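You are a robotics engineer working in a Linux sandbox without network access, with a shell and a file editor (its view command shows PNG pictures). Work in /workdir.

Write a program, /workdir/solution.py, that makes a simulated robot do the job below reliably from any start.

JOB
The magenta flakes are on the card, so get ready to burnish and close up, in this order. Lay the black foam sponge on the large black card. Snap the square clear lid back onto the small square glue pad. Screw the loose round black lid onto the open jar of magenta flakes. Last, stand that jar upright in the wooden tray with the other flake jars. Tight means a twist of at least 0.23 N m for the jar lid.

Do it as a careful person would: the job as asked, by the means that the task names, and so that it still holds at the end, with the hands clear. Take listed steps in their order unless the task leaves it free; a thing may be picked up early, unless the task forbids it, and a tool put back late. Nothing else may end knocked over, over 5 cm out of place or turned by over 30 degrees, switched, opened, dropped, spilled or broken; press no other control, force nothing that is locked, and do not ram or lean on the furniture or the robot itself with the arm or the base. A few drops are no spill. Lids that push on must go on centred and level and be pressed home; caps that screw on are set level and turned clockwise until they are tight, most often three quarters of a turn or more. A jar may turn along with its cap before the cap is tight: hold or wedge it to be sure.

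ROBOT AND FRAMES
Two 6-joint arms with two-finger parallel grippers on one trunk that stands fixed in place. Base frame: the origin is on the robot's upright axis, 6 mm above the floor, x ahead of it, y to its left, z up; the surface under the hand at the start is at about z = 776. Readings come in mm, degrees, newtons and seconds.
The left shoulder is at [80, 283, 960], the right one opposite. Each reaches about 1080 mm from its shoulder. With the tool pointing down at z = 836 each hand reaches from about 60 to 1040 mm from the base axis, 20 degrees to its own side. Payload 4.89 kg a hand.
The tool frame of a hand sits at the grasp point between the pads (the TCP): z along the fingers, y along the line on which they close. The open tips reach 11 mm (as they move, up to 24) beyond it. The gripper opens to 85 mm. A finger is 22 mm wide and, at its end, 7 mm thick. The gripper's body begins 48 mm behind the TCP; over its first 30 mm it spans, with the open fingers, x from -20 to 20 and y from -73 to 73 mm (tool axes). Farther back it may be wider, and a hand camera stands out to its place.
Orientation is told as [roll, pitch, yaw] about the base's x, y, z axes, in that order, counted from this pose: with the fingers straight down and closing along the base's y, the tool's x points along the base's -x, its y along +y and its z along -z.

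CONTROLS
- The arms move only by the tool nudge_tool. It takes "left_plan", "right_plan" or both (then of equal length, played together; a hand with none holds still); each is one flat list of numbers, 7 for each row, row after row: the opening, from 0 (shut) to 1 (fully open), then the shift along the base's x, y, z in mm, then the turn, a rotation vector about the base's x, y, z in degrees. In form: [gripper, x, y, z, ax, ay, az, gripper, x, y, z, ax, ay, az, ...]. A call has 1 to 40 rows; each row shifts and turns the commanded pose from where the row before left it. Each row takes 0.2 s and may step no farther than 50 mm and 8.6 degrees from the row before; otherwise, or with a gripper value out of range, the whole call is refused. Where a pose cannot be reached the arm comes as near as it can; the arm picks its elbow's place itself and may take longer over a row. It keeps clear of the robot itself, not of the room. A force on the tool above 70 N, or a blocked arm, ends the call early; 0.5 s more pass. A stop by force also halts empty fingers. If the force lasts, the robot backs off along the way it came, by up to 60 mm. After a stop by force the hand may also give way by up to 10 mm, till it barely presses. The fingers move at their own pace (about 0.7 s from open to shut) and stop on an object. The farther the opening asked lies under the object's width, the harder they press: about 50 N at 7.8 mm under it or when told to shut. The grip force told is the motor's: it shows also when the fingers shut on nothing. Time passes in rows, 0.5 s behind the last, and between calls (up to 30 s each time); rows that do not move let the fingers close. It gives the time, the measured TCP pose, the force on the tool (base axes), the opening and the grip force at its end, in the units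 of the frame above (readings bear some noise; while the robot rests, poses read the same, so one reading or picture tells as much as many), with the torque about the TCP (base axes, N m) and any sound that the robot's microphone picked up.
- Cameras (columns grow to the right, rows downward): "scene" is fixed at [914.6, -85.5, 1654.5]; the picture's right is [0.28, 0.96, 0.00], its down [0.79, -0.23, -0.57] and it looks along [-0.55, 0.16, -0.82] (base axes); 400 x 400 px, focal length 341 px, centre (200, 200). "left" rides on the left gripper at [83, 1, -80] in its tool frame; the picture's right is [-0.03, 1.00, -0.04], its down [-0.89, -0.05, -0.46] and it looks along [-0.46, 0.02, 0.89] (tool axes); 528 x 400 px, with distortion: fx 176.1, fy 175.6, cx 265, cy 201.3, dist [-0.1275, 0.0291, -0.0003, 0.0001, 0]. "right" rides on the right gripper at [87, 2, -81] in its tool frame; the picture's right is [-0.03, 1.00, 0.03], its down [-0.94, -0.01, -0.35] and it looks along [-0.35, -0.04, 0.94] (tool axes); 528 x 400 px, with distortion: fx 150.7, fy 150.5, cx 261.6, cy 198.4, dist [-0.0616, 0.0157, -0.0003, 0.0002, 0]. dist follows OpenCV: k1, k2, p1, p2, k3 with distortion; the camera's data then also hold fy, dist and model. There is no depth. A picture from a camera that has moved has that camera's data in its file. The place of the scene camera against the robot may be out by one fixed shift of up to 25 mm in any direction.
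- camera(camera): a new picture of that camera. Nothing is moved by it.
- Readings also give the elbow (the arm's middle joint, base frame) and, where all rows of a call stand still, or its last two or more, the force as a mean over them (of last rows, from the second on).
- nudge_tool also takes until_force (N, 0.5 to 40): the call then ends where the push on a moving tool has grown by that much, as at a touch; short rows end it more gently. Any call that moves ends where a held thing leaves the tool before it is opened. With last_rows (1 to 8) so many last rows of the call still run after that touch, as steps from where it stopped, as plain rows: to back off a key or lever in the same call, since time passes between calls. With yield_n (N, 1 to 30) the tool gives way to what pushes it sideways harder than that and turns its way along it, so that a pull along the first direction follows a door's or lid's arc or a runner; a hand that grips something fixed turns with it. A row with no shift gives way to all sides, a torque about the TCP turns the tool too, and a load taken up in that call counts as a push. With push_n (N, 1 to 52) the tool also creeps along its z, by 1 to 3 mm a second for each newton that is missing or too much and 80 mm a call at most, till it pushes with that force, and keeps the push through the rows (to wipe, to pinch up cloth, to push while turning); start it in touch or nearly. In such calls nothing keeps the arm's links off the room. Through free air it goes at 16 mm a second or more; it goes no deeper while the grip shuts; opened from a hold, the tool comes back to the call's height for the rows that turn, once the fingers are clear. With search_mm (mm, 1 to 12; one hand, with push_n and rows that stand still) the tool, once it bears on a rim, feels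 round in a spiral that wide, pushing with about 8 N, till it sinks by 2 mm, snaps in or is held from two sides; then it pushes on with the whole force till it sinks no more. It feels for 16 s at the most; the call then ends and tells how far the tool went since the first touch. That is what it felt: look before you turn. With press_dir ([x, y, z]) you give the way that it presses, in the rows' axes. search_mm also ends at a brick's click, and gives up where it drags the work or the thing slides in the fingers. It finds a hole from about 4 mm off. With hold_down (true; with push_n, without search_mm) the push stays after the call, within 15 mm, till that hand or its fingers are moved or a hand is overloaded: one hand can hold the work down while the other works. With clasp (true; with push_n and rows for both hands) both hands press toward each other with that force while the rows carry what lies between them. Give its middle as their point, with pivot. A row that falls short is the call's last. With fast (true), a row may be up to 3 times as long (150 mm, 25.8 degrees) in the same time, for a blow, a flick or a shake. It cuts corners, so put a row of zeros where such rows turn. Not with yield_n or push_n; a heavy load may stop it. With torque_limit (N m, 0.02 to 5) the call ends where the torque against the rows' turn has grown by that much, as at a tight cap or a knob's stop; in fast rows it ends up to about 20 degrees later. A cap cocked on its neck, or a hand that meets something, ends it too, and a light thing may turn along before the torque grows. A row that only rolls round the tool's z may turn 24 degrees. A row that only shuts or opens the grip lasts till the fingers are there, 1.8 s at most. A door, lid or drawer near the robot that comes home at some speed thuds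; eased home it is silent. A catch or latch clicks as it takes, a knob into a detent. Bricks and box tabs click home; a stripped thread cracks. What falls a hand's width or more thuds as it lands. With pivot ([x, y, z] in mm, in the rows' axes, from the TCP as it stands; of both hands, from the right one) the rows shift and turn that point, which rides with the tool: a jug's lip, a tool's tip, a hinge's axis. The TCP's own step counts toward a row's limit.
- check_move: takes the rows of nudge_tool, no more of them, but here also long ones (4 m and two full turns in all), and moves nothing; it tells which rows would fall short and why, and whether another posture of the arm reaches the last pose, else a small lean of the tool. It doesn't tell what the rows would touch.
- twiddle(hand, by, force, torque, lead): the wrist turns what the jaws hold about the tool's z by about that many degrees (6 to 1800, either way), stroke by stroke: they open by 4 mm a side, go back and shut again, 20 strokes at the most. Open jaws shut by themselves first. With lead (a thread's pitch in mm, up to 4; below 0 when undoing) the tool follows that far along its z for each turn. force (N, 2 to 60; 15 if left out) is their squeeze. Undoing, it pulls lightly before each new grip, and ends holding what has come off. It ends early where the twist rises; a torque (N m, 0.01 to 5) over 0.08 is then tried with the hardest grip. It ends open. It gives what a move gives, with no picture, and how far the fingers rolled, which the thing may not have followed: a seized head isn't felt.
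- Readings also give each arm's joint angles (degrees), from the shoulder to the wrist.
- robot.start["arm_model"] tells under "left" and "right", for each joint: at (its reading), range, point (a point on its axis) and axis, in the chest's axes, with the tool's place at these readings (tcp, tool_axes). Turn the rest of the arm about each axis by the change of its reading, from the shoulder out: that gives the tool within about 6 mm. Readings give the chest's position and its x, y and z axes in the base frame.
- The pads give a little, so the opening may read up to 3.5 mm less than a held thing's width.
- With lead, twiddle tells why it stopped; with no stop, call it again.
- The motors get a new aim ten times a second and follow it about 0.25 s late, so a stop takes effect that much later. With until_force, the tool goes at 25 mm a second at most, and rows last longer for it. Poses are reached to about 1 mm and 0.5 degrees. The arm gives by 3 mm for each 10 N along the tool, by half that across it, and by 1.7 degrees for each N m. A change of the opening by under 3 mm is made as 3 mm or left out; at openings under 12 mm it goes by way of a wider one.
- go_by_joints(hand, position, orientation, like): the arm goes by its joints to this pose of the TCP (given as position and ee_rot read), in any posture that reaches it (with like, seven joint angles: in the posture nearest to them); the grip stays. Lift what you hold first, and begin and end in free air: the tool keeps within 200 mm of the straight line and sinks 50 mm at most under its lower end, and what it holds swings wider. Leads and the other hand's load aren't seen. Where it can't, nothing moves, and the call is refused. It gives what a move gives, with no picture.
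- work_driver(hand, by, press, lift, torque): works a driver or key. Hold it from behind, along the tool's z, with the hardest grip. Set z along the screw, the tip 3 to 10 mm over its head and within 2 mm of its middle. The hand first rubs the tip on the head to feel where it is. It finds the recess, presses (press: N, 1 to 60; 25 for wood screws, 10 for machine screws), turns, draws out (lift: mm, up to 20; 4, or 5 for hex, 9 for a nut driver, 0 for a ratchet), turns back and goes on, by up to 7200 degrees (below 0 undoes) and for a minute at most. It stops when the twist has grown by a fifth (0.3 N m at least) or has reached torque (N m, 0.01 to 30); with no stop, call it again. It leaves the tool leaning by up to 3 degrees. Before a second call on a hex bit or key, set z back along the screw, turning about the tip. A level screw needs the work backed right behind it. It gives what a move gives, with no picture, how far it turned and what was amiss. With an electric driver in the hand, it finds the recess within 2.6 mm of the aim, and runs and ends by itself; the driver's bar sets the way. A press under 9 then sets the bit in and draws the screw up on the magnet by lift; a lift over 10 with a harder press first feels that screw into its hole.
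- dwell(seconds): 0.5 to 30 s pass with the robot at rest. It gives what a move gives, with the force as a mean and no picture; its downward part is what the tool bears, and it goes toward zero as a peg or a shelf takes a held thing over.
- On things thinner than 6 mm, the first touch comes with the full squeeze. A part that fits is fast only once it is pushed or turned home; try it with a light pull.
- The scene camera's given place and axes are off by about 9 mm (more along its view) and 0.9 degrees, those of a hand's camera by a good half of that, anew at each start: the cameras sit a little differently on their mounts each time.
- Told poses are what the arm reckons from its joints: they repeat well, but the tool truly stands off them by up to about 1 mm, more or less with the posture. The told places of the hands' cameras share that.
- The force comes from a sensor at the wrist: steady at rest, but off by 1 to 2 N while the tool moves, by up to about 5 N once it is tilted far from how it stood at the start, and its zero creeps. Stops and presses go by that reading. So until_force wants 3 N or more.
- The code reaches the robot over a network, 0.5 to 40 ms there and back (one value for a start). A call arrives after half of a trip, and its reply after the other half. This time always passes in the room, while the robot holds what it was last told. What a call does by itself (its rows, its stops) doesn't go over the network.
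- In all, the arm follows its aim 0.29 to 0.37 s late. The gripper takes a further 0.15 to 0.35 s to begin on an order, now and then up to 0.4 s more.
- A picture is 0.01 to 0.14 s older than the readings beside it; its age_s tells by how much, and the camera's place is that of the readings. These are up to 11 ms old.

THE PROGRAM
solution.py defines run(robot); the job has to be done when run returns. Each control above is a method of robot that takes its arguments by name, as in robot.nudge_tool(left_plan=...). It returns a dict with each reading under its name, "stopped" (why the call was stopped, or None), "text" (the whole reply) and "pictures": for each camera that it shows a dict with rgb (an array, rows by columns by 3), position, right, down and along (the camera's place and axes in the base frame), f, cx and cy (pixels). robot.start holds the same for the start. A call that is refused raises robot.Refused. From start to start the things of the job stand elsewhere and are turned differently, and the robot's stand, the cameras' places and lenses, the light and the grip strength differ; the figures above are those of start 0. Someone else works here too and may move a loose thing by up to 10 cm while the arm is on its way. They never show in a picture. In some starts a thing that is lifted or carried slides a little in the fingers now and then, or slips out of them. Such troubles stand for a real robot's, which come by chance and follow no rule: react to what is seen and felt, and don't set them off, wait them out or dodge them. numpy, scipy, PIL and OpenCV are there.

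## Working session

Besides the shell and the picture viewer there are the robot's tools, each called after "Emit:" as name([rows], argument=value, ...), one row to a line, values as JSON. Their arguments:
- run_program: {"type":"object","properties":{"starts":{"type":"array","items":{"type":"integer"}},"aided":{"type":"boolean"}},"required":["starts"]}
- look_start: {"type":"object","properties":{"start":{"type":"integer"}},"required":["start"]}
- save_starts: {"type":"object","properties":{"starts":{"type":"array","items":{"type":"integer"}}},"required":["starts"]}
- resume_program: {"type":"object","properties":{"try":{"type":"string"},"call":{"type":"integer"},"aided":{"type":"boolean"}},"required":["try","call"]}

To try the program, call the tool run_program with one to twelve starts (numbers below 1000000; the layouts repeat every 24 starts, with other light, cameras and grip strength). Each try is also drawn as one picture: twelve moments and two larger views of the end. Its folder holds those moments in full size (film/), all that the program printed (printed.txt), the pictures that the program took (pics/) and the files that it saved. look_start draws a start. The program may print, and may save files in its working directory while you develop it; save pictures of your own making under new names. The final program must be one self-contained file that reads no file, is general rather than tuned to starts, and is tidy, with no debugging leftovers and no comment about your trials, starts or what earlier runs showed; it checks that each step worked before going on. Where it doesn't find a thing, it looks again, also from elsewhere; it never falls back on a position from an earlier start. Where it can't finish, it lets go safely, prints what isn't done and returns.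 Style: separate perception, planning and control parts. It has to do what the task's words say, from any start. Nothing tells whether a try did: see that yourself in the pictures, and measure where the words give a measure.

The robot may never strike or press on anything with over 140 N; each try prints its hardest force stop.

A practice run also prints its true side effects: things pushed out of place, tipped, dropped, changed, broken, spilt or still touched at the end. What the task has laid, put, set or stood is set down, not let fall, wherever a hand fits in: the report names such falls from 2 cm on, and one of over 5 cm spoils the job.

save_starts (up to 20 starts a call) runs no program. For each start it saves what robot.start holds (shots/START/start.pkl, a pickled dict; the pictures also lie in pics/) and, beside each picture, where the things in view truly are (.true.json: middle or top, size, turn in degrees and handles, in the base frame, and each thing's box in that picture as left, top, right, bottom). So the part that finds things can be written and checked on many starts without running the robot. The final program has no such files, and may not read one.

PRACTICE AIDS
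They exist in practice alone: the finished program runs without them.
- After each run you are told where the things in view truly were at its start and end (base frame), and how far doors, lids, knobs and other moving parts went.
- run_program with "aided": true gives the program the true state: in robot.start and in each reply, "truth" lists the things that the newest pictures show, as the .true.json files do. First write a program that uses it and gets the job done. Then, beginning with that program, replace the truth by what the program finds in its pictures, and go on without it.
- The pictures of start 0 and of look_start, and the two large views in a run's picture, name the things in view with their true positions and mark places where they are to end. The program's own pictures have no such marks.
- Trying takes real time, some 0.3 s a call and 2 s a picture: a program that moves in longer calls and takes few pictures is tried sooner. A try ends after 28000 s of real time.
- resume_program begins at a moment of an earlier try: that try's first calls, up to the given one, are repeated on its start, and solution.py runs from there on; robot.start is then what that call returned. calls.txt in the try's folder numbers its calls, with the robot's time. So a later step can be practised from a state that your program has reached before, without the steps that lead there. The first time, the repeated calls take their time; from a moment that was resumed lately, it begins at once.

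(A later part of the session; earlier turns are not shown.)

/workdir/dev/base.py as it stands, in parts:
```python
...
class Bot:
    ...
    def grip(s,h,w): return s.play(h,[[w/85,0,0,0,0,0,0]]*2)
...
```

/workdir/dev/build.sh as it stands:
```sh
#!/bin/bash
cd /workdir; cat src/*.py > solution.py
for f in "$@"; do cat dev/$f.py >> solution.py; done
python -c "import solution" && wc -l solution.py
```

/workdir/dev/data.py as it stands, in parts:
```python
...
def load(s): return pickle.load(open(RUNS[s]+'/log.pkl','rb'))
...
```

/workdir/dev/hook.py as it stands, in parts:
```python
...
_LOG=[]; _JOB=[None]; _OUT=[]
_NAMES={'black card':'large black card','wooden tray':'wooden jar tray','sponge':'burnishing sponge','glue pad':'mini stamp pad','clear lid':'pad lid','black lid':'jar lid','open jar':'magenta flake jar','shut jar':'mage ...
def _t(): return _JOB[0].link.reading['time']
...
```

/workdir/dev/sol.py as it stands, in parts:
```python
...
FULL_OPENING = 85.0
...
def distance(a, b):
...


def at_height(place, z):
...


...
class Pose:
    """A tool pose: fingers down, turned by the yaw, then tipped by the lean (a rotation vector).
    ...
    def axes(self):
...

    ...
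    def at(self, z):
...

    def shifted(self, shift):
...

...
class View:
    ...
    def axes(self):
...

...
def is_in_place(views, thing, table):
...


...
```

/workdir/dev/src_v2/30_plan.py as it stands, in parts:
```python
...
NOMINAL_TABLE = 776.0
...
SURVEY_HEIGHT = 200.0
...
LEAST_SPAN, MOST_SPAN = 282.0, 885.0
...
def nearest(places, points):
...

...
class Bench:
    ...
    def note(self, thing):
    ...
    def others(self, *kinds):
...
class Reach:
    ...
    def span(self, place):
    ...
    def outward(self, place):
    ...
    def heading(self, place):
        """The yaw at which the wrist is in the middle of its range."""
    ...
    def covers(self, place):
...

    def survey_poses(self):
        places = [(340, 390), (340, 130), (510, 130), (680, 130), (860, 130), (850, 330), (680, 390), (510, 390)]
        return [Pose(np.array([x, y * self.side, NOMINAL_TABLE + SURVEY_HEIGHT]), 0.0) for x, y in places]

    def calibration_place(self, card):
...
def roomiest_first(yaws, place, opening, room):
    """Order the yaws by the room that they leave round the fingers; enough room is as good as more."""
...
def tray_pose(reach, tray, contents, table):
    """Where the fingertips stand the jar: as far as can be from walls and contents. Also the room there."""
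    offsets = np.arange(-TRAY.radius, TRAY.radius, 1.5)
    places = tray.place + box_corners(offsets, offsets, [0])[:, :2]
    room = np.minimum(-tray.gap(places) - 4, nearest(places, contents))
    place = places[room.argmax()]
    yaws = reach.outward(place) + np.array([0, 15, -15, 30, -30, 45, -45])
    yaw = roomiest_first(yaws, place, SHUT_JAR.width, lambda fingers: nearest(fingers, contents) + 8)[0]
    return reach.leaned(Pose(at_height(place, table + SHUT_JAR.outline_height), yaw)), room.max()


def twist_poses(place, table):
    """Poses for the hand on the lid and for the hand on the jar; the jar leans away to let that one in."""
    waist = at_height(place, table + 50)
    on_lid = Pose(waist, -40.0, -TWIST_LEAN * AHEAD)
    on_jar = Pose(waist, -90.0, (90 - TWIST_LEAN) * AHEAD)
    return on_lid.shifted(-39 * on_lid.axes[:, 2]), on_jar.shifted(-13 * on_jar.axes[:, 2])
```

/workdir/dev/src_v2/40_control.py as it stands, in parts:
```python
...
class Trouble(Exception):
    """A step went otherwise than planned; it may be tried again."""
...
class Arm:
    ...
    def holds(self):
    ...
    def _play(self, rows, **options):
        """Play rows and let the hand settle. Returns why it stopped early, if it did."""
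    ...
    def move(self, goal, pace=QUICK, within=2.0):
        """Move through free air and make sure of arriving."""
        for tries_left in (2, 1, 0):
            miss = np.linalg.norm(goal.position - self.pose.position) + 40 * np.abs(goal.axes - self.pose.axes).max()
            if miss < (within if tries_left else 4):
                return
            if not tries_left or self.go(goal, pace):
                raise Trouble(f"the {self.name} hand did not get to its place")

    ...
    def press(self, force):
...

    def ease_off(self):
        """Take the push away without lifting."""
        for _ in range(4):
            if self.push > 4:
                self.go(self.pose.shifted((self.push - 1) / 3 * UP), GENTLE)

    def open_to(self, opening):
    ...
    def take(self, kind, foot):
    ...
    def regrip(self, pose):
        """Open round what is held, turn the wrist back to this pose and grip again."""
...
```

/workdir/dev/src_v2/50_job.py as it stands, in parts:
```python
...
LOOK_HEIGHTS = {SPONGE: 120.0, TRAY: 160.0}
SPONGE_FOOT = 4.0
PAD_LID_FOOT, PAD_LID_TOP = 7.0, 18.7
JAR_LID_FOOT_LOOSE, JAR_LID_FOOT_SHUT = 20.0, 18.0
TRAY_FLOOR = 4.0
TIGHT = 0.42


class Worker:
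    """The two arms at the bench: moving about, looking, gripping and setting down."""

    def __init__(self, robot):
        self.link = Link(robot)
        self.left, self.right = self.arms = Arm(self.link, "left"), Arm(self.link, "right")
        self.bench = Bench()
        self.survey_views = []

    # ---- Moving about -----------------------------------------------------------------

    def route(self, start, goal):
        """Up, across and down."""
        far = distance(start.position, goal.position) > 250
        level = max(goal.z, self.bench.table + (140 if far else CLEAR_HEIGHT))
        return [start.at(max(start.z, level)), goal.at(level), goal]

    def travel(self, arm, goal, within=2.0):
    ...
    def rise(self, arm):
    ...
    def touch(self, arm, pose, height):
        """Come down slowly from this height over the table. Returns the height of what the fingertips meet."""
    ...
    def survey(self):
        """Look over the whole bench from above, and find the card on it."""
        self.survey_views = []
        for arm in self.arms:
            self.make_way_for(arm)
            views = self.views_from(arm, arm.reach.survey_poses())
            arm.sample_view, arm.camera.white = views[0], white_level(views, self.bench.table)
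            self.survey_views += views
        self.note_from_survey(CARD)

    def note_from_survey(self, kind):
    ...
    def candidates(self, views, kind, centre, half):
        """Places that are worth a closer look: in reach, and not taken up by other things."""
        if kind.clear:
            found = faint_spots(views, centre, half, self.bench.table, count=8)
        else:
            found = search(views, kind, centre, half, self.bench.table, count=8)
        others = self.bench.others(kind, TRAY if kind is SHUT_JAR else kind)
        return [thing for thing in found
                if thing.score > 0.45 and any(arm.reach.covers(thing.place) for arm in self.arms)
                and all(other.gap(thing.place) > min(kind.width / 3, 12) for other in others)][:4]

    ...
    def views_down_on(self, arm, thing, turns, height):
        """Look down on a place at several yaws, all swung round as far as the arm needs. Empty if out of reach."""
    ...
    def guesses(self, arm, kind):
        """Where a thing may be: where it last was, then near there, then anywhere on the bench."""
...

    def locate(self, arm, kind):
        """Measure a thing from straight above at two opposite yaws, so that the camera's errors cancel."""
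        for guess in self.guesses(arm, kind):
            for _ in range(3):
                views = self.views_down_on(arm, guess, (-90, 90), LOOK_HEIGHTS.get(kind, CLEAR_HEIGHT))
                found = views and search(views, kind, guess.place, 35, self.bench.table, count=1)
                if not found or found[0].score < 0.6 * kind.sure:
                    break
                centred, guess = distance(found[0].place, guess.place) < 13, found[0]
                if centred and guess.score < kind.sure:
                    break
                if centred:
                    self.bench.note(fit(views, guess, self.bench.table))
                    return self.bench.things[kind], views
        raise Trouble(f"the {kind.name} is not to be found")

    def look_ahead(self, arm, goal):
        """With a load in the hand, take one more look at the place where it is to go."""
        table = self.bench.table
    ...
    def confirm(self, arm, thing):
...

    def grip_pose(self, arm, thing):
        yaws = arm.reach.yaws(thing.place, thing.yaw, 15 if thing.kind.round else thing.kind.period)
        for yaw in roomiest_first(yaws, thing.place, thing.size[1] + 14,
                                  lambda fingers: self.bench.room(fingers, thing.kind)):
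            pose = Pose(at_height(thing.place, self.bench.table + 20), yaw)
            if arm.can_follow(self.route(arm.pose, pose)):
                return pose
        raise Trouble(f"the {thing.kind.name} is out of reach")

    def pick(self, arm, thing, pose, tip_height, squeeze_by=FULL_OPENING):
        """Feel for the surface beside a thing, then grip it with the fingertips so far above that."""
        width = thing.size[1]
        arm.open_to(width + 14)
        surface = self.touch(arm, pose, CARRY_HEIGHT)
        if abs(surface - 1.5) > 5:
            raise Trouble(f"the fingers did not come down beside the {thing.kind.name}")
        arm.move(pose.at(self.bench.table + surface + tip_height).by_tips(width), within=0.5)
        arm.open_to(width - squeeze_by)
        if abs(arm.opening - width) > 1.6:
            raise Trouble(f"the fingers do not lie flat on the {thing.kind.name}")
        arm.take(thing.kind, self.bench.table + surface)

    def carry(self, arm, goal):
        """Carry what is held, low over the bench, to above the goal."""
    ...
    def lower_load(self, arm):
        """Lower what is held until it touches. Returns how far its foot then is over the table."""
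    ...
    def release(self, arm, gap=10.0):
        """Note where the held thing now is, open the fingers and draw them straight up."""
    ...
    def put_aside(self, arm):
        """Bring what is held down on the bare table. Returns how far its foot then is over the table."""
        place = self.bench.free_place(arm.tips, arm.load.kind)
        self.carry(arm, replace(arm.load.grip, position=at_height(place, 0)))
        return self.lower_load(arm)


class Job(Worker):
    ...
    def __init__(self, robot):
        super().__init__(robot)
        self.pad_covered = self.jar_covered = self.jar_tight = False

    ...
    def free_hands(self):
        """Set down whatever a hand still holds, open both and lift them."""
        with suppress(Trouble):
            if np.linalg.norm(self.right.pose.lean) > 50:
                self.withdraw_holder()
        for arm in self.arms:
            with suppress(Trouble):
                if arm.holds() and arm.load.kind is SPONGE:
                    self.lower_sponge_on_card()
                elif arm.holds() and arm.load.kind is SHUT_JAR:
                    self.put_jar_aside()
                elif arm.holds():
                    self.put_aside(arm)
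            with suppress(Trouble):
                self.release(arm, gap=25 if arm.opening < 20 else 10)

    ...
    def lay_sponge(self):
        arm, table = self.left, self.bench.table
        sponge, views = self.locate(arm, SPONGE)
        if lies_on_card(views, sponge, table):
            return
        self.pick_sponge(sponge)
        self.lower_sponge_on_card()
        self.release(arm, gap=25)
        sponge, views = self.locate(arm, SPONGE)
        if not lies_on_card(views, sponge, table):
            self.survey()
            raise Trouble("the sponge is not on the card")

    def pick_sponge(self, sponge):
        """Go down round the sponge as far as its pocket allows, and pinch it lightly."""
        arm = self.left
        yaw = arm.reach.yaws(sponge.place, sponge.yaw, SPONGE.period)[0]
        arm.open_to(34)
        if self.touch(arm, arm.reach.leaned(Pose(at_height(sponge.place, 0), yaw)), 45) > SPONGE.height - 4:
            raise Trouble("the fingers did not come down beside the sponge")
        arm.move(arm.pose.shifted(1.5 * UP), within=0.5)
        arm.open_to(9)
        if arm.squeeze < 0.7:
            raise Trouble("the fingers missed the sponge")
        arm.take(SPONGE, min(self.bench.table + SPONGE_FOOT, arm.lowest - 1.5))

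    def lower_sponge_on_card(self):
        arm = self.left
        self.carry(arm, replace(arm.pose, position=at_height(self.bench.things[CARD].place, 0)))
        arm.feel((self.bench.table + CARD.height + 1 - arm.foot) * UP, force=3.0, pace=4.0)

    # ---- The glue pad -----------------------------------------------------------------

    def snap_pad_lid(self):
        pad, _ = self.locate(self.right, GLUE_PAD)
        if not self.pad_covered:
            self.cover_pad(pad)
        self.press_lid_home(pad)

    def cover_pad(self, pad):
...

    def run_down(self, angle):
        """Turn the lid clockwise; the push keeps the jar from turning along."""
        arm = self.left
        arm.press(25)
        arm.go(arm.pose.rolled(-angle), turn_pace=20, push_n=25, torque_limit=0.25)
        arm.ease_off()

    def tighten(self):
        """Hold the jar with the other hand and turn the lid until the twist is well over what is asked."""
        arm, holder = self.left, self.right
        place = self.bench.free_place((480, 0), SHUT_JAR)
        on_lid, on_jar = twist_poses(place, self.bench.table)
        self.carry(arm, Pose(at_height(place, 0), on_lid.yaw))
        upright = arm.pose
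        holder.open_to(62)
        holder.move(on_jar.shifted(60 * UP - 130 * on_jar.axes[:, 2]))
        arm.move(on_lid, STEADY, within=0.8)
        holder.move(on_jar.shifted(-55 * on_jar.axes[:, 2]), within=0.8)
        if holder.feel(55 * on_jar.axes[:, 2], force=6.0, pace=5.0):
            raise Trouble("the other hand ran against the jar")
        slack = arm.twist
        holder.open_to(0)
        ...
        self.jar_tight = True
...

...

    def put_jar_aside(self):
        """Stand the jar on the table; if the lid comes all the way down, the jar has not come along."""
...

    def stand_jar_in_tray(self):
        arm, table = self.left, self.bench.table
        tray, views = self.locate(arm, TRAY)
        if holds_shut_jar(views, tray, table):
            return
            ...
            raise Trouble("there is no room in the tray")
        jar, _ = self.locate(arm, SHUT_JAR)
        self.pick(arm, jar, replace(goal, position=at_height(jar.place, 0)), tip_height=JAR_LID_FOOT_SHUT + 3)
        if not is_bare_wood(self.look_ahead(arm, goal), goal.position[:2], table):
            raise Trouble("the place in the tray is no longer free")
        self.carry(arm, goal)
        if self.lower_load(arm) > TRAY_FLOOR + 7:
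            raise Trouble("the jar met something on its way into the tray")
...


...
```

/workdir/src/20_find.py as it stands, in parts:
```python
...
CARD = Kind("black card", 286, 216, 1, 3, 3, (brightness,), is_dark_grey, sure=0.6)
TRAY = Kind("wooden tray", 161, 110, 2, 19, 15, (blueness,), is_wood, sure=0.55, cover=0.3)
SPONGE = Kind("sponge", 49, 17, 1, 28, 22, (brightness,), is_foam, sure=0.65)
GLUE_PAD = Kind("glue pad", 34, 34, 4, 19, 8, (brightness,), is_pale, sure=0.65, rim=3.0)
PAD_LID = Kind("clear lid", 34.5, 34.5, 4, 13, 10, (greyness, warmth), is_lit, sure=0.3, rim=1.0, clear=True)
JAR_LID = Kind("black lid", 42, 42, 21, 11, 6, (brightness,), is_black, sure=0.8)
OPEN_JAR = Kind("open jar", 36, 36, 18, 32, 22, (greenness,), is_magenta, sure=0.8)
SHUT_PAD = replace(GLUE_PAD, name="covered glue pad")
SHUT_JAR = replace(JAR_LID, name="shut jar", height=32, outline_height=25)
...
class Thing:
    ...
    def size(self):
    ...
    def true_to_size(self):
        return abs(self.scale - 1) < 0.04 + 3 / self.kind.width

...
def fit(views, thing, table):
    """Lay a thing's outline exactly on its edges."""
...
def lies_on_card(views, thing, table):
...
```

View /workdir/dbg/a.png

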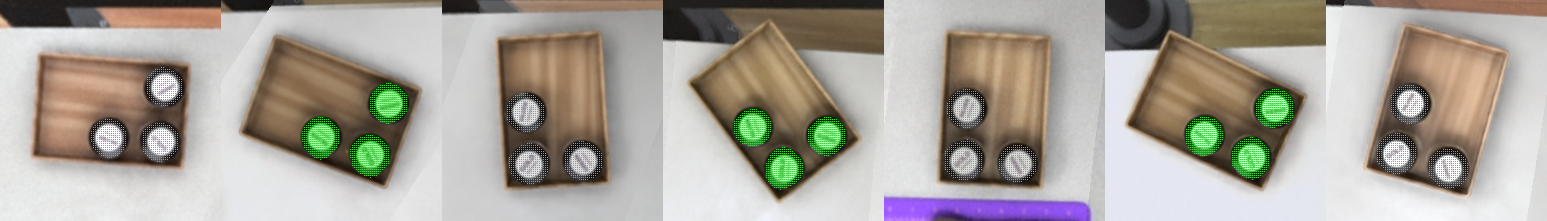

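```bash
cd /workdir && python - <<'EOF'
def sub(p,pairs):
    s=open(p).read()
    for a,b in pairs:
        assert s.count(a)==1,(p,a,s.count(a))
        s=s.replace(a,b)
    open(p,'w').write(s)
sub('src/20_find.py',[("0.04 + 3 / self.kind.width","0.06 + 2.2 / self.kind.width")])
sub('src/30_plan.py',[
('''    def survey_poses(self):
        places = [(340, 390), (340, 130), (510, 130), (680, 130), (860, 130), (850, 330), (680, 390), (510, 390)]
        return [Pose(np.array([x, y * self.side, NOMINAL_TABLE + SURVEY_HEIGHT]), 0.0) for x, y in places]
''','''    def survey_poses(self, number):
        """Poses over this arm's half of the bench; later surveys look from lower down and at other yaws."""
        places = [(340, 390), (340, 130), (510, 130), (680, 130), (860, 130), (850, 330), (680, 390), (510, 390)]
        lower, yaw = [(0, 0.0), (30, -25.0), (60, 25.0)][number % 3]
        return [Pose(np.array([x, y * self.side, NOMINAL_TABLE + SURVEY_HEIGHT - lower * (x < 600)]), yaw * self.side)
                for x, y in places]
'''),
('''    yaws = reach.outward(place) + np.array([0, 15, -15, 30, -30, 45, -45])
    yaw = roomiest_first(yaws, place, SHUT_JAR.width, lambda fingers: nearest(fingers, contents) + 8)[0]
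''','''    swing = 90 if LEAST_SPAN <= reach.span(place) <= MOST_SPAN else 45
    yaws = reach.outward(place) + np.array(sorted(range(-swing, swing + 1, 15), key=abs))
    yaw = roomiest_first(yaws, place, SHUT_JAR.width + 10, lambda fingers: nearest(fingers, contents))[0]
'''),
('''def twist_poses(place, table):''','''def twist_poses(place, table, drop):'''),
('''on_lid.shifted(-39 * on_lid.axes[:, 2])''','''on_lid.shifted((3.5 - drop) * on_lid.axes[:, 2])'''),
])
sub('src/40_control.py',[
('''        for tries_left in (2, 1, 0):''','''        for tries_left in (3, 2, 1, 0):'''),
('''    def ease_off(self):''','''    def feel_round(self):
        """Rub a lid that bears on a rim round in a small spiral, so that it sinks over it."""
        self._play([], push_n=10, search_mm=5)
        self.ease_off()

    def ease_off(self):'''),
])
s=open('src/50_job.py').read()
a=s.index('    # ---- The glue pad ----'); b=s.index('    def run_down(self, angle):')
s=s[:a]+'''    # ---- Both lids --------------------------------------------------------------------

    def cover(self, closure):
        """See to it that a lid sits level in its place; the fingertips end resting on it. Returns the whole."""
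        arm = self.arm_for(closure.lid)
        if closure.whole not in self.bench.things:
            self.set_lid_on(closure)
        whole, _ = self.locate(closure.whole)
        pose = self.grip_pose(whole)
        arm.open_to(closure.touch_opening)
        excess = self.touch(arm, pose, closure.top + 20) - closure.top
        if excess < -3:
            del self.bench.things[closure.whole]
            raise Trouble(f"the {closure.lid.name} is not on the {closure.base.name}")
        if excess > 4.5:
            self.take_lid_off(closure)
            raise Trouble(f"the {closure.lid.name} sits askew")
        return whole

    def set_lid_on(self, closure):
        arm, things = self.arm_for(closure.lid), self.bench.things
        base, _ = self.locate(closure.base)
        lid, _ = self.locate(closure.lid)
        self.pick(lid, self.grip_pose(lid), closure.tip_height, closure.squeeze_by)
        try:
            self.confirm(arm, base)
            self.carry(arm, self.grip_pose(base))
            if abs(self.lower_load(arm) - closure.seat) > 1.5:
                arm.feel_round()
        except Trouble:
            if arm.holds() or distance(arm.tips, base.place) > 12:
                raise
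        self.release(arm)
        del things[closure.lid], things[closure.base]
        self.bench.note(replace(base, kind=closure.whole))

    def take_lid_off(self, closure):
        """Grip the lid that the fingertips rest on, so that it is put aside and set on afresh."""
        arm = self.arm_for(closure.lid)
        whole, top = self.bench.things.pop(closure.whole), arm.lowest - self.bench.table
        self.bench.note(replace(whole, kind=closure.base))
        self.rise(arm)
        self.pick(Thing(closure.lid, whole.place), arm.pose, top - 8, closure.squeeze_by)
        arm.take(closure.lid, arm.lowest - 4)

    # ---- The glue pad -----------------------------------------------------------------

    def snap_pad_lid(self):
        """Press on the lid's middle with shut fingers, harder each time, until it snaps."""
        arm = self.right
        if "snap" not in self.link.heard:
            self.cover(PAD_CLOSURE)
        for force in (30, 42, 52):
            if "snap" not in self.link.heard:
                arm.press(force)
        arm.ease_off()
        if "snap" not in self.link.heard:
            self.take_lid_off(PAD_CLOSURE)
            raise Trouble("the lid did not snap on")
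        self.rise(arm)

    # ---- The jar ----------------------------------------------------------------------

    def screw_jar_lid(self):
        arm = self.left
        jar = self.cover(JAR_CLOSURE)
        self.rise(arm)
        if self.jar_tight:
            return
        wound_back = Pose(at_height(jar.place, 0), arm.reach.heading(jar.place) + 110)
        self.pick(jar, wound_back, JAR_CLOSURE.seat + 2)
        self.run_down(220)
        arm.regrip(wound_back.at(arm.pose.z))
        self.run_down(150)
        arm.take(SHUT_JAR, arm.load.grip.z - arm.load.drop)
        self.tighten()
        self.put_aside(arm)
        self.release(arm)

'''+s[b:]
a=s.index('    def put_jar_aside(self):'); b=s.index('    def stand_jar_in_tray(self):')
s=s[:a]+s[b:]
open('src/50_job.py','w').write(s)
sub('src/50_job.py',[
('''PAD_LID_FOOT, PAD_LID_TOP = 7.0, 18.7
JAR_LID_FOOT_LOOSE, JAR_LID_FOOT_SHUT = 20.0, 18.0
TRAY_FLOOR = 4.0
TIGHT = 0.42

''','''TRAY_FLOOR = 4.0
TIGHT = 0.42


@dataclass(frozen=True)
class Closure:
    """A lid, what it goes on and the two together; the heights of its foot and top there, and how to handle it."""
    lid: Kind
    base: Kind
    whole: Kind
    seat: float
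    top: float
    tip_height: float
    squeeze_by: float
    touch_opening: float


PAD_CLOSURE = Closure(PAD_LID, GLUE_PAD, SHUT_PAD, 7.5, 18.7, tip_height=3.0, squeeze_by=5.0, touch_opening=0.0)
JAR_CLOSURE = Closure(JAR_LID, OPEN_JAR, SHUT_JAR, 20.0, 31.0, tip_height=2.0, squeeze_by=42.0, touch_opening=25.0)

'''),
('''        self.survey_views = []

    # ---- Moving''','''        self.survey_views, self.surveys = [], 0

    def arm_for(self, kind):
        return self.right if kind in (GLUE_PAD, PAD_LID, SHUT_PAD) else self.left

    # ---- Moving'''),
('''arm.reach.survey_poses())''','''arm.reach.survey_poses(self.surveys))'''),
('''            self.survey_views += views
''','''            self.survey_views += views
        self.surveys += 1
'''),
('''        others = self.bench.others(kind, TRAY if kind is SHUT_JAR else kind)
        return [thing for thing in found
                if thing.score > 0.45 and any(arm.reach.covers(thing.place) for arm in self.arms)
''','''        others = [] if kind is CARD else self.bench.others(kind, TRAY if kind is SHUT_JAR else kind)
        return [thing for thing in found if thing.score > 0.35 and self.arm_for(kind).reach.covers(thing.place)
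'''),
('''    def locate(self, arm, kind):
        """Measure a thing from straight above at two opposite yaws, so that the camera's errors cancel."""
        for guess in self.guesses(arm, kind):
''','''    def locate(self, kind):
        """Measure a thing from straight above at two opposite yaws, so that the camera's errors cancel."""
        arm = self.arm_for(kind)
        for guess in self.guesses(arm, kind):
'''),
('''                if centred and guess.score < kind.sure:
                    break
                if centred:
                    self.bench.note(fit(views, guess, self.bench.table))
                    return self.bench.things[kind], views
''','''                if centred:
                    thing = fit(views, guess, self.bench.table)
                    if thing.score < kind.sure or not thing.true_to_size:
                        break
                    self.bench.note(thing)
                    return thing, views
'''),
('''    def grip_pose(self, arm, thing):
''','''    def grip_pose(self, thing):
        arm = self.arm_for(thing.kind)
'''),
('''    def pick(self, arm, thing, pose, tip_height, squeeze_by=FULL_OPENING):
        """Feel for the surface beside a thing, then grip it with the fingertips so far above that."""
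        width = thing.size[1]
''','''    def pick(self, thing, pose, tip_height, squeeze_by=FULL_OPENING):
        """Feel for the surface beside a thing, then grip it with the fingertips so far above that."""
        arm, width = self.arm_for(thing.kind), thing.size[1]
'''),
('''        """Bring what is held down on the bare table. Returns how far its foot then is over the table."""''','''        """Bring what is held down on the bare table."""'''),
('''        return self.lower_load(arm)

''','''        self.lower_load(arm)

'''),
('''        self.pad_covered = self.jar_covered = self.jar_tight = False''','''        self.jar_tight = False'''),
('''                elif arm.holds() and arm.load.kind is SHUT_JAR:
                    self.put_jar_aside()
''',''),
('''        sponge, views = self.locate(arm, SPONGE)
        if lies_on_card(views, sponge, table):
            return
''','''        sponge, views = self.locate(SPONGE)
        if lies_on_card(views, sponge, table):
            return
'''),
('''        sponge, views = self.locate(arm, SPONGE)
        if not lies''','''        sponge, views = self.locate(SPONGE)
        if not lies'''),
('''        if arm.squeeze < 0.7:''','''        if not 0.7 < arm.squeeze < 15:'''),
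('''twist_poses(place, self.bench.table)''','''twist_poses(place, self.bench.table, arm.load.drop)'''),
('''        tray, views = self.locate(arm, TRAY)
        if holds_shut_jar''','''        tray, views = self.locate(TRAY)
        if holds_shut_jar'''),
('''        jar, _ = self.locate(arm, SHUT_JAR)
        self.pick(arm, jar, replace(goal, position=at_height(jar.place, 0)), tip_height=JAR_LID_FOOT_SHUT + 3)
''','''        jar, _ = self.locate(SHUT_JAR)
        self.pick(jar, replace(goal, position=at_height(jar.place, 0)), JAR_CLOSURE.seat + 1)
'''),
('''TRAY_FLOOR + 7''','''TRAY_FLOOR + 8'''),
('''        tray, views = self.locate(arm, TRAY)
        if not holds''','''        tray, views = self.locate(TRAY)
        if not holds'''),
])
EOF
grep -h "lower_load  right" runs/018_*/debug.txt; grep -h "locate  left sponge" runs/018_*/debug.txt | cut -c1-90; grep -h "touch  right" runs/018_*/debug.txt | cut -c1-100 | grep -- "-> 1[0-9]"; sed -n '/locate  left open jar/,/Done: screw/p' runs/018_start15/debug.txt | cut -c1-200 | head -30
```

```text
 227.8 lower_load  right -> 8.73 
 215.8 lower_load  right -> 6.69 
 226.3 lower_load  right -> 6.62 
 217.2 lower_load  right -> 6.71 
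 225.4 lower_load  right -> 6.74 
 326.9 lower_load  right -> 9.37 
 222.7 lower_load  right -> 6.53 
 225.6 lower_load  right -> 5.45 
 137.6 locate  left sponge -> [<sponge [741.7 282. ] y-53.3 s1.031 q0.94>,V2] TRUE [742.0,
 176.2 locate  left sponge -> [<sponge [612.1 -15.9] y-53.5 s1.066 q0.78>,V2] TRUE [611.0,
 127.2 locate  left sponge -> [<sponge [756.1 257.1] y-56.0 s1.019 q0.95>,V2] TRUE [756.0,
 164.2 locate  left sponge -> [<sponge [612.5 -28.4] y-56.3 s1.060 q0.83>,V2] TRUE [612.0,
 133.8 locate  left sponge -> [<sponge [762.3 289.7] y-57.1 s1.040 q0.92>,V2] TRUE [762.0,
 173.2 locate  left sponge -> [<sponge [609.6  -0.6] y-48.7 s1.063 q0.70>,V2] TRUE [611.0,
 129.2 locate  left sponge -> [<sponge [750.7 313.7] y-54.7 s1.028 q0.93>,V2] TRUE [751.0,
 165.9 locate  left sponge -> [<sponge [612.1  20.1] y-55.7 s1.062 q0.75>,V2] TRUE [612.0,
 134.3 locate  left sponge -> [<sponge [901.1 171.3] y-53.3 s1.035 q0.95>,V2] TRUE [901.0,
 174.0 locate  left sponge -> [<sponge [ 774.3 -124.9] y-53.6 s1.062 q0.87>,V2] TRUE [774.
 136.1 locate  left sponge -> [<sponge [773.5 223.1] y-57.0 s1.032 q0.93>,V2] TRUE [774.0,
 177.6 locate  left sponge -> [<sponge [623.3 -64.8] y-57.6 s1.064 q0.84>,V2] TRUE [623.0,
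 127.1 locate  left sponge -> [<sponge [759.2 295.5] y-52.9 s1.046 q0.93>,V2] TRUE [759.0,
 165.7 locate  left sponge -> [<sponge [629.8   1.6] y-53.5 s1.076 q0.73>,V2] TRUE [630.0,
 130.1 locate  left sponge -> [<sponge [768.3 227.3] y-58.3 s1.031 q0.91>,V2] TRUE [768.0,
 169.8 locate  left sponge -> [<sponge [611.9 -58.2] y-58.9 s1.059 q0.80>,V2] TRUE [612.0,
 236.7 touch  right P([ 310.8 -191.   793.2] 52.0 [0. 0.]) 39.00 -> 18.34 
  48.9 touch  right P([ 545.3 -140.6    0. ] 16.1 [0. 0.]) 45 -> 11.67 
 225.8 touch  right P([ 255.1 -130.2  805.1] 27.3 [0. 0.]) 39.00 -> 18.74 
 236.9 touch  right P([ 370.8 -298.   799.5] 23.2 [0. 0.]) 39.00 -> 17.42 
 227.3 touch  right P([ 270.8 -169.1  800.3] 25.7 [0. 0.]) 39.00 -> 18.44 
 235.8 touch  right P([ 434.7 -264.1  794.1] -11.8 [0. 0.]) 39.00 -> 17.86 
 337.3 touch  right P([ 357.1 -140.3  802. ] 30.3 [0. 0.]) 39.00 -> 19.03 
  48.2 touch  right P([ 564.1 -120.4    0. ] 17.5 [0. 0.]) 45 -> 15.30 
 231.7 touch  right P([359.7  33.7 808.7] 89.2 [0. 0.]) 39.00 -> 18.41 
  50.0 touch  right P([ 532.6 -166.4    0. ] 13.8 [0. 0.]) 45 -> 16.44 
 235.9 touch  right P([311.4 -43.9 809.7] -4.0 [0. 0.]) 39.00 -> 17.21 
 252.7 locate  left open jar -> [<open jar [243.9 213.1] y3.0 s0.979 q0.95>,V2] TRUE [244.0, 213.0, 793.0] y140.0 t0 [780.0, 807.0]
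 261.7 search V2 [365.   5.] -> [<black lid [365.   5.] y0.0 s1.000 q0.96>]
 261.7 locate  left black lid -> [<black lid [363.9   5.6] y6.5 s1.005 q0.96>,V2] TRUE [364.0, 6.0, 785.0] y-93.0 t0 [780.0, 791.0]
 274.2   play left 33 {'until_force': 4.0} stopped in row 23  | P([363.7   5.5 799.5] -38.8 [ 0.1 -0.1]) F[0.3 0.2 0.7] tw0.04 w56.0 sq0.1  
 274.2 touch  left P([363.9   5.6 799.5] -38.5 [0. 0.]) 39.00 -> -0.27 
 279.1 take left black lid 779.28 -> None | P([364.6   5.7 804.6] -38.5 [ 0.1 -0.1]) F[ 0.1  0.6 -0.2] tw0.01 w41.6 sq73.9  TRUE [364.0, 6.0, 785.0] y-93.0 t0 [780.0, 791.0]
 280.6   play left 2 {}  | P([364.6   5.8 843.7] -38.5 [ 0.1 -0.1]) F[ 0.1  0.2 -0.3] tw-0.01 w41.6 sq73.0  TRUE [364.0, 6.0, 824.0] y-93.0 t0 [819.0, 830.0]
 283.6   play left 10 {}  | P([315.9 186.6 843.6] -19.6 [ 0.1 -0. ]) F[ 0.3 -0.3  0.3] tw0.02 w41.6 sq72.6  TRUE [315.0, 187.0, 826.0] y-75.0 t0 [821.0, 832.0]
 284.9   play left 1 {}  | P([316.7 186.4 843.6] -19.6 [ 0.1 -0. ]) F[ 0.  -0.5  0.1] tw0.02 w41.6 sq73.0  TRUE [316.0, 187.0, 826.0] y-75.0 t0 [821.0, 832.0]
 284.9 search V1 [243.9 213.1] -> [<open jar [244.4 213.6] y0.0 s1.000 q0.94>]
 284.9 is_in_place V1 <open jar [243.9 213.1] y3.0 s0.979 q0.95> 779.55 -> True 
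 288.8   play left 14 {}  | P([243.8 213.6 843.8] 90.7 [ 0.1 -0.4]) F[ 0.5 -0.2  0.2] tw-0.00 w41.6 sq72.5  TRUE [244.0, 213.0, 827.0] y35.0 t0 [821.0, 832.0]
 290.1   play left 1 {}  | P([243.7 212.5 843.9] 90.7 [-0.4  0.2]) F[0.2 0.2 0. ] tw-0.01 w41.6 sq72.1  TRUE [244.0, 212.0, 827.0] y35.0 t1 [821.0, 832.0]
 292.5   play left 24 {'until_force': 4.0} stopped in row 10  | P([243.8 213.  829.6] 90.7 [-0.4  0.2]) F[ 0.  -0.2  0.6] tw0.02 w41.6 sq72.6  TRUE [244.0, 212.0, 812.0] y35.0 t1 [807.0, 818.0]
 292.5 lower_load  left -> 24.73 
 292.5 >>> Trouble while trying to screw the black lid onto the jar: the lid did not settle on the jar's neck.
 293.8   play left 1 {}  | P([243.9 212.8 844.3] 90.7 [-0.4  0.2]) F[ 0.  -0.6 -0.8] tw0.00 w41.6 sq72.4  TRUE [244.0, 212.0, 827.0] y35.0 t1 [821.0, 833.0]
 298.3   play left 17 {}  | P([333.1 214.3 843.9] -38.3 [ 0.  -0.1]) F[-0.5 -0.5  0.4] tw-0.01 w41.6 sq73.1  TRUE [332.0, 215.0, 827.0] y-94.0 t0 [821.0, 832.0]
 299.5   play left 1 {}  | P([331.9 214.4 843.8] -38.3 [ 0.  -0.1]) F[ 0.2 -0.2  0.1] tw-0.01 w41.6 sq73.1  TRUE [331.0, 215.0, 827.0] y-94.0 t0 [821.0, 832.0]
 304.8   play left 24 {'until_force': 4.0} stopped in row 23  | P([331.5 214.6 802.4] -38.3 [-0.  -0.2]) F[ 0.1 -0.3 -0.3] tw0.02 w41.6 sq72.5  TRUE [331.0, 215.0, 785.0] y-94.0 t0 [780.0, 791.0]
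 304.8 lower_load  left -> -2.47 
 320.0 search V2 [243.9 213.1] -> [<open jar [244.4 213.6] y0.0 s1.000 q0.95>]
 320.0 locate  left open jar -> [<open jar [244.2 213. ] y3.9 s0.975 q0.95>,V2] TRUE [244.0, 213.0, 793.0] y140.0 t0 [780.0, 807.0]
 328.5 search V2 [331.6 214.6] -> [<black lid [331.6 214.6] y0.0 s1.000 q0.96>]
 328.5 locate  left black lid -> [<black lid [331.3 214.8] y2.0 s1.002 q0.96>,V2] TRUE [331.0, 215.0, 785.0] y-94.0 t0 [780.0, 791.0]
 340.8   play left 33 {'until_force': 4.0} stopped in row 23  | P([332.  214.4 799.7] -13.0 [-0.  -0.1]) F[ 0.3 -0.5  0.6] tw0.02 w56.3 sq0.2  
 340.8 touch  left P([331.3 214.8 799.5] -13.0 [0. 0.]) 39.00 -> 0.03 
 345.0 take left black lid 779.57 -> None | P([331.2 215.5 804.7] -13.0 [-0.  -0.1]) F[ 0.2 -0.3 -0.2] tw0.01 w41.6 sq75.8  TRUE [331.0, 216.0, 785.0] y-94.0 t0 [780.0, 791.0]
 346.4   play left 2 {}  | P([330.9 215.4 843.9] -13.0 [-0.  -0.1]) F[-0.4 -0.1 -0.7] tw0.01 w41.6 sq75.8  TRUE [331.0, 216.0, 824.0] y-94.0 t0 [819.0, 830.0]
 347.9   play left 2 {}  | P([317.3 186.5 843.4] -19.3 [-0.3 -0.1]) F[0.1 0.1 0.1] tw0.01 w41.6 sq75.7  TRUE [317.0, 186.0, 824.0] y-100.0 t0 [819.0, 830.0]
```

```bash
cd /workdir && cat > dev/sub.py <<'EOF'
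def sub(p,pairs):
    p='/workdir/'+p
    s=open(p).read()
    for a,b in pairs:
        assert s.count(a)==1,(p,a,s.count(a))
        s=s.replace(a,b)
    open(p,'w').write(s)
EOF
cd dev; python - <<'EOF'
from sub import sub
sub('src/50_job.py',[
('SHUT_PAD, 7.5,','SHUT_PAD, 6.7,'),
('''        if closure.whole not in self.bench.things:
            self.set_lid_on(closure)
        whole, _ = self.locate(closure.whole)
''','''        expected, other = sorted((closure.base, closure.whole), key=lambda kind: kind not in self.bench.things)
        try:
            whole, _ = self.locate(expected)
        except Trouble:
            whole, _ = self.locate(other)
        if whole.kind is closure.base:
            self.set_lid_on(closure, whole)
            whole, _ = self.locate(closure.whole)
'''),
('''            del self.bench.things[closure.whole]
            raise''','''            self.bench.note(replace(self.bench.things.pop(closure.whole), kind=closure.base))
            raise'''),
('''    def set_lid_on(self, closure):
        arm, things = self.arm_for(closure.lid), self.bench.things
        base, _ = self.locate(closure.base)
''','''    def set_lid_on(self, closure, base):
        """A lid that slips out of the fingers right over its place is left there, to be checked like any other."""
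        arm, things = self.arm_for(closure.lid), self.bench.things
'''),
('''        sponge, views = self.locate(SPONGE)
        if not lies_on_card(views, sponge, table):
            self.survey()
            raise Trouble("the sponge is not on the card")
''','''        sponge = self.bench.things[SPONGE]
        views = self.views_down_on(arm, sponge, (-90, 90), LOOK_HEIGHTS[SPONGE])
        if not views or not lies_on_card(views, sponge, table):
            self.survey()
            raise Trouble("the card is not seen round the sponge")
        if not is_in_place(views, sponge, table):
            raise Trouble("the sponge is not seen where it was laid")
'''),
])
sub('dev/hook.py',[("'shut jar':","'covered glue pad':'mini stamp pad','shut jar':")])
EOF
./build.sh hook; cat t_moves.py
```

```text
1453 solution.py
import sys,pickle,glob,numpy as np
for d in sorted(glob.glob('/workdir/runs/%s*'%sys.argv[1])):
    L=pickle.load(open(d+'/log.pkl','rb'))['log']; last={}; out=[]
    for e in L:
        for t in e['truth'] or []:
            n=t['name']
            if n in('jar lid','paper sheet','card blank') or 'centre' not in t: continue
            c=np.array(t['centre'][:2])
            if n in last and np.linalg.norm(c-last[n][0])>2.5: out.append('%s %d-%ds %d'%(n[:14],last[n][1],e['t'],np.linalg.norm(c-last[n][0])))
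            last[n]=(c,e['t'])
    print(d[-7:],'; '.join(out))
```

Emit:
run_program(starts=[3,5,8,9,10,11,12,13,14,17,18,19], aided=true)

```text
start 3: the program ran to its end; ended at 562 s after 314 calls; force stops 0; side effects: none; picture: runs/021_start3/film.png
truly, at the start (base frame, mm): burnishing sponge middle [774.0, 223.0, 798.0]; large black card middle [623.0, -62.0, 785.0], its own corners [[509.0, 77.0, 785.0], [520.0, -209.0, 785.0], [736.0, -201.0, 786.0], [725.0, 85.0, 786.0]], 100% lying open; mini stamp pad middle [357.0, -140.0, 790.0], turned -60.0 degrees; magenta flake jar middle [318.0, 5.0, 796.0], turned -76.0 degrees; wooden jar tray top [284.0, 141.0, 787.0], turned 176.0 degrees; pen cap middle [623.0, -321.0, 791.0], turned -97.0 degrees; glue pen middle [575.0, -314.0, 791.0], turned -97.0 degrees; small non-stick sheet middle [783.0, -350.0, 785.0], its own corners [[825.0, -264.0, 785.0], [689.0, -328.0, 785.0], [741.0, -436.0, 785.0], [876.0, -372.0, 785.0]], 100% lying open; pad lid middle [377.0, -311.0, 789.0], turned -47.0 degrees; card blank middle [567.0, -617.0, 783.0], its own corners [[492.0, -565.0, 783.0], [493.0, -670.0, 783.0], [641.0, -669.0, 783.0], [640.0, -564.0, 783.0]], 100% lying open; jar lid middle [338.0, 164.0, 810.0], turned -151.0 degrees; soft mop brush middle [540.0, 360.0, 791.0], turned -171.0 degrees; jar lid middle [334.0, 110.0, 810.0], turned 134.0 degrees; ring stamp middle [605.0, 365.0, 807.0], turned -86.0 degrees; non-stick sheet middle [889.0, -325.0, 785.0], its own corners [[833.0, -175.0, 792.0], [755.0, -412.0, 785.0], [945.0, -475.0, 785.0], [1023.0, -237.0, 785.0]], 100% lying open; embossing heat tool middle [810.0, -578.0, 810.0], turned 167.0 degrees
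truly, at the end (base frame, mm): burnishing sponge middle [624.0, -64.0, 798.0]; large black card middle [623.0, -62.0, 785.0], its own corners [[509.0, 77.0, 785.0], [520.0, -209.0, 785.0], [736.0, -201.0, 786.0], [725.0, 85.0, 786.0]], 100% lying open; mini stamp pad middle [357.0, -140.0, 790.0], turned -61.0 degrees; wooden jar tray top [285.0, 141.0, 787.0], turned 176.0 degrees; soft mop brush middle [540.0, 360.0, 791.0], turned -171.0 degrees; ring stamp middle [605.0, 365.0, 807.0], turned -86.0 degrees; card blank middle [567.0, -617.0, 783.0], its own corners [[492.0, -565.0, 783.0], [493.0, -670.0, 783.0], [641.0, -669.0, 783.0], [640.0, -564.0, 783.0]], 100% lying open; heart stamp middle [640.0, 434.0, 807.0], turned -62.0 degrees; glue pen middle [575.0, -314.0, 791.0], turned -97.0 degrees; small dish middle [630.0, 589.0, 797.0], turned -141.0 degrees; jar lid middle [677.0, 492.0, 806.0], turned -52.0 degrees; pen cap middle [623.0, -321.0, 791.0], turned -97.0 degrees; star stamp middle [731.0, 422.0, 807.0], turned -45.0 degrees; card blank middle [566.0, -747.0, 783.0], its own corners [[498.0, -687.0, 783.0], [486.0, -791.0, 783.0], [633.0, -808.0, 783.0], [645.0, -704.0, 783.0]], 100% lying open; jar lid middle [338.0, 164.0, 810.0], turned -151.0 degrees; kitchen timer middle [734.0, 647.0, 800.0], turned -68.0 degrees
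truly, parts that move: window box lid turns from 0 (shut) to 170 (open) degrees: -0 at the start, -0 to -0 on the way, -0 at the end; box dust tab turns from 95 (shut) to 0 (open) degrees: 0 at the start, 0 to 0 on the way, 0 at the end; box flap turns from 0 (shut) to 150 (open) degrees: 88 at the start, 88 to 88 on the way, 88 at the end; dial turns from 0 (shut) to 355 (open) degrees: 0 at the start, 0 to 0 on the way, 0 at the end; kitchen scale tare button slides from 0 (shut) to 2 (open) mm: -0 at the start, -0 to -0 on the way, -0 at the end; heat tool switch slides from 0 (shut) to 14 (open) mm: 0 at the start, 0 to 0 on the way, 0 at the end
152 Trouble while trying to lay the sponge on the card: the sponge has slipped out of the fingers.
469 The jar's lid is turned to 0.43 N m.
562 The job is done.

start 5: the program ran to its end; ended at 537 s after 297 calls; force stops 0; side effects: none; picture: runs/021_start5/film.png
truly, at the start (base frame, mm): burnishing sponge middle [853.0, 232.0, 800.0]; large black card middle [685.0, -44.0, 787.0], its own corners [[580.0, 101.0, 787.0], [574.0, -185.0, 786.0], [790.0, -190.0, 787.0], [796.0, 96.0, 787.0]], 100% lying open; mini stamp pad middle [297.0, -154.0, 791.0], turned -82.0 degrees; magenta flake jar middle [528.0, 39.0, 797.0], turned 37.0 degrees; wooden jar tray top [474.0, 254.0, 788.0], turned -168.0 degrees; jar lid middle [519.0, 291.0, 811.0], turned -135.0 degrees; jar lid middle [530.0, 239.0, 811.0], turned 150.0 degrees; jar lid middle [480.0, 227.0, 811.0], turned 175.0 degrees; soft mop brush middle [626.0, 382.0, 792.0], turned -13.0 degrees; wooden jar tray middle [474.0, 254.0, 793.0], turned -168.0 degrees; ring stamp middle [706.0, 345.0, 808.0], turned -35.0 degrees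; heart stamp middle [704.0, 417.0, 808.0], turned -76.0 degrees; glue pen middle [623.0, -293.0, 792.0], turned -101.0 degrees; pen cap middle [670.0, -303.0, 793.0], turned -101.0 degrees; pad lid middle [423.0, -280.0, 790.0], turned -94.0 degrees; star stamp middle [834.0, 406.0, 808.0], turned -74.0 degrees
truly, at the end (base frame, mm): burnishing sponge middle [683.0, -46.0, 800.0]; large black card middle [685.0, -44.0, 787.0], its own corners [[580.0, 101.0, 787.0], [574.0, -185.0, 786.0], [790.0, -190.0, 787.0], [796.0, 96.0, 787.0]], 100% lying open; mini stamp pad middle [298.0, -154.0, 791.0], turned -84.0 degrees; wooden jar tray top [474.0, 254.0, 788.0], turned -168.0 degrees; jar lid middle [519.0, 291.0, 811.0], turned -135.0 degrees; jar lid middle [433.0, 258.0, 811.0], turned -95.0 degrees; card blank middle [597.0, -595.0, 784.0], its own corners [[526.0, -539.0, 784.0], [520.0, -644.0, 784.0], [668.0, -651.0, 784.0], [674.0, -547.0, 784.0]], 100% lying open; soft mop brush middle [626.0, 382.0, 792.0], turned -13.0 degrees; wooden jar tray middle [474.0, 254.0, 793.0], turned -168.0 degrees; jar lid middle [480.0, 227.0, 811.0], turned 175.0 degrees; jar lid middle [530.0, 239.0, 811.0], turned 150.0 degrees; glue pen middle [623.0, -293.0, 792.0], turned -101.0 degrees; heart stamp middle [704.0, 417.0, 808.0], turned -76.0 degrees; card blank middle [589.0, -725.0, 784.0], its own corners [[525.0, -660.0, 784.0], [507.0, -764.0, 784.0], [652.0, -789.0, 784.0], [671.0, -686.0, 784.0]], 100% lying open; ring stamp middle [706.0, 345.0, 808.0], turned -35.0 degrees; pen cap middle [670.0, -303.0, 793.0], turned -101.0 degrees
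truly, parts that move: window box lid turns from 0 (shut) to 170 (open) degrees: -0 at the start, -0 to -0 on the way, -0 at the end; box dust tab turns from 95 (shut) to 0 (open) degrees: 0 at the start, 0 to 0 on the way, 0 at the end; box flap turns from 0 (shut) to 150 (open) degrees: 88 at the start, 88 to 88 on the way, 88 at the end; heat tool switch slides from 0 (shut) to 14 (open) mm: 0 at the start, 0 to 0 on the way, 0 at the end
437 The jar's lid is turned to 0.43 N m.
537 The job is done.

start 8: the program ran to its end; ended at 567 s after 313 calls; force stops 0; side effects: none; picture: runs/021_start8/film.png
truly, at the start (base frame, mm): burnishing sponge middle [969.0, 105.0, 795.0]; large black card middle [807.0, -175.0, 782.0], its own corners [[699.0, -31.0, 782.0], [699.0, -317.0, 781.0], [915.0, -318.0, 782.0], [915.0, -32.0, 782.0]], 100% lying open; mini stamp pad middle [501.0, -287.0, 786.0], turned -86.0 degrees; magenta flake jar middle [590.0, 202.0, 792.0], turned -156.0 degrees; wooden jar tray top [593.0, 364.0, 783.0], turned -27.0 degrees; pad lid middle [531.0, -410.0, 785.0], turned -55.0 degrees; jar lid middle [562.0, -166.0, 784.0], turned -95.0 degrees; glue pen middle [750.0, -424.0, 787.0], turned -99.0 degrees; jar lid middle [535.0, 363.0, 806.0], turned 6.0 degrees; pen cap middle [798.0, -433.0, 787.0], turned -99.0 degrees; soft mop brush middle [741.0, 250.0, 787.0], turned -174.0 degrees; jar lid middle [605.0, 388.0, 806.0], turned -44.0 degrees; wooden jar tray middle [593.0, 364.0, 788.0], turned -27.0 degrees; jar lid middle [559.0, 411.0, 806.0], turned -69.0 degrees; paper sheet middle [830.0, -146.0, 781.0], its own corners [[720.0, -8.0, 781.0], [724.0, -287.0, 781.0], [940.0, -284.0, 781.0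], [936.0, -5.0, 781.0]], 100% lying open; paper sheet middle [839.0, -147.0, 781.0], its own corners [[729.0, -9.0, 781.0], [733.0, -289.0, 781.0], [949.0, -285.0, 784.0], [945.0, -6.0, 781.0]], 100% lying open
truly, at the end (base frame, mm): burnishing sponge middle [809.0, -172.0, 795.0]; large black card middle [807.0, -175.0, 782.0], its own corners [[699.0, -31.0, 782.0], [699.0, -317.0, 781.0], [915.0, -318.0, 782.0], [915.0, -32.0, 782.0]], 100% lying open; mini stamp pad middle [501.0, -287.0, 786.0], turned -86.0 degrees; wooden jar tray top [593.0, 364.0, 783.0], turned -27.0 degrees; jar lid middle [559.0, 411.0, 806.0], turned -69.0 degrees; jar lid middle [535.0, 363.0, 806.0], turned 6.0 degrees; jar lid middle [605.0, 388.0, 806.0], turned -44.0 degrees; pad lid middle [501.0, -287.0, 791.0], turned 4.0 degrees; wooden jar tray middle [593.0, 364.0, 788.0], turned -27.0 degrees; jar lid middle [621.0, 335.0, 806.0], turned -67.0 degrees; glue pen middle [750.0, -424.0, 787.0], turned -99.0 degrees; pen cap middle [798.0, -433.0, 787.0], turned -99.0 degrees; small dish middle [821.0, 465.0, 793.0], turned -59.0 degrees; card blank middle [731.0, -727.0, 779.0], its own corners [[658.0, -672.0, 779.0], [655.0, -777.0, 779.0], [803.0, -782.0, 779.0], [806.0, -677.0, 779.0]], 100% lying open; soft mop brush middle [741.0, 250.0, 787.0], turned -174.0 degrees; kitchen scale tare button middle [818.0, 615.0, 798.0], slid to -0.0 (shut 0.0, open 2.0)
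truly, parts that move: box dust tab turns from 95 (shut) to 0 (open) degrees: -0 at the start, -0 to -0 on the way, -0 at the end; dial turns from 0 (shut) to 355 (open) degrees: 0 at the start, 0 to 0 on the way, 0 at the end; kitchen scale tare button slides from 0 (shut) to 2 (open) mm: -0 at the start, -0 to -0 on the way, -0 at the end; window box lid turns from 0 (shut) to 170 (open) degrees: -0 at the start, -0 to -0 on the way, -0 at the end; box flap turns from 0 (shut) to 150 (open) degrees: 88 at the start, 88 to 88 on the way, 88 at the end
182 Trouble while trying to lay the sponge on the card: the sponge is not seen where it was laid.
466 The jar's lid is turned to 0.44 N m.
567 The job is done.

start 9: the program ran to its end; ended at 534 s after 300 calls; force stops 0; side effects: none; picture: runs/021_start9/film.png
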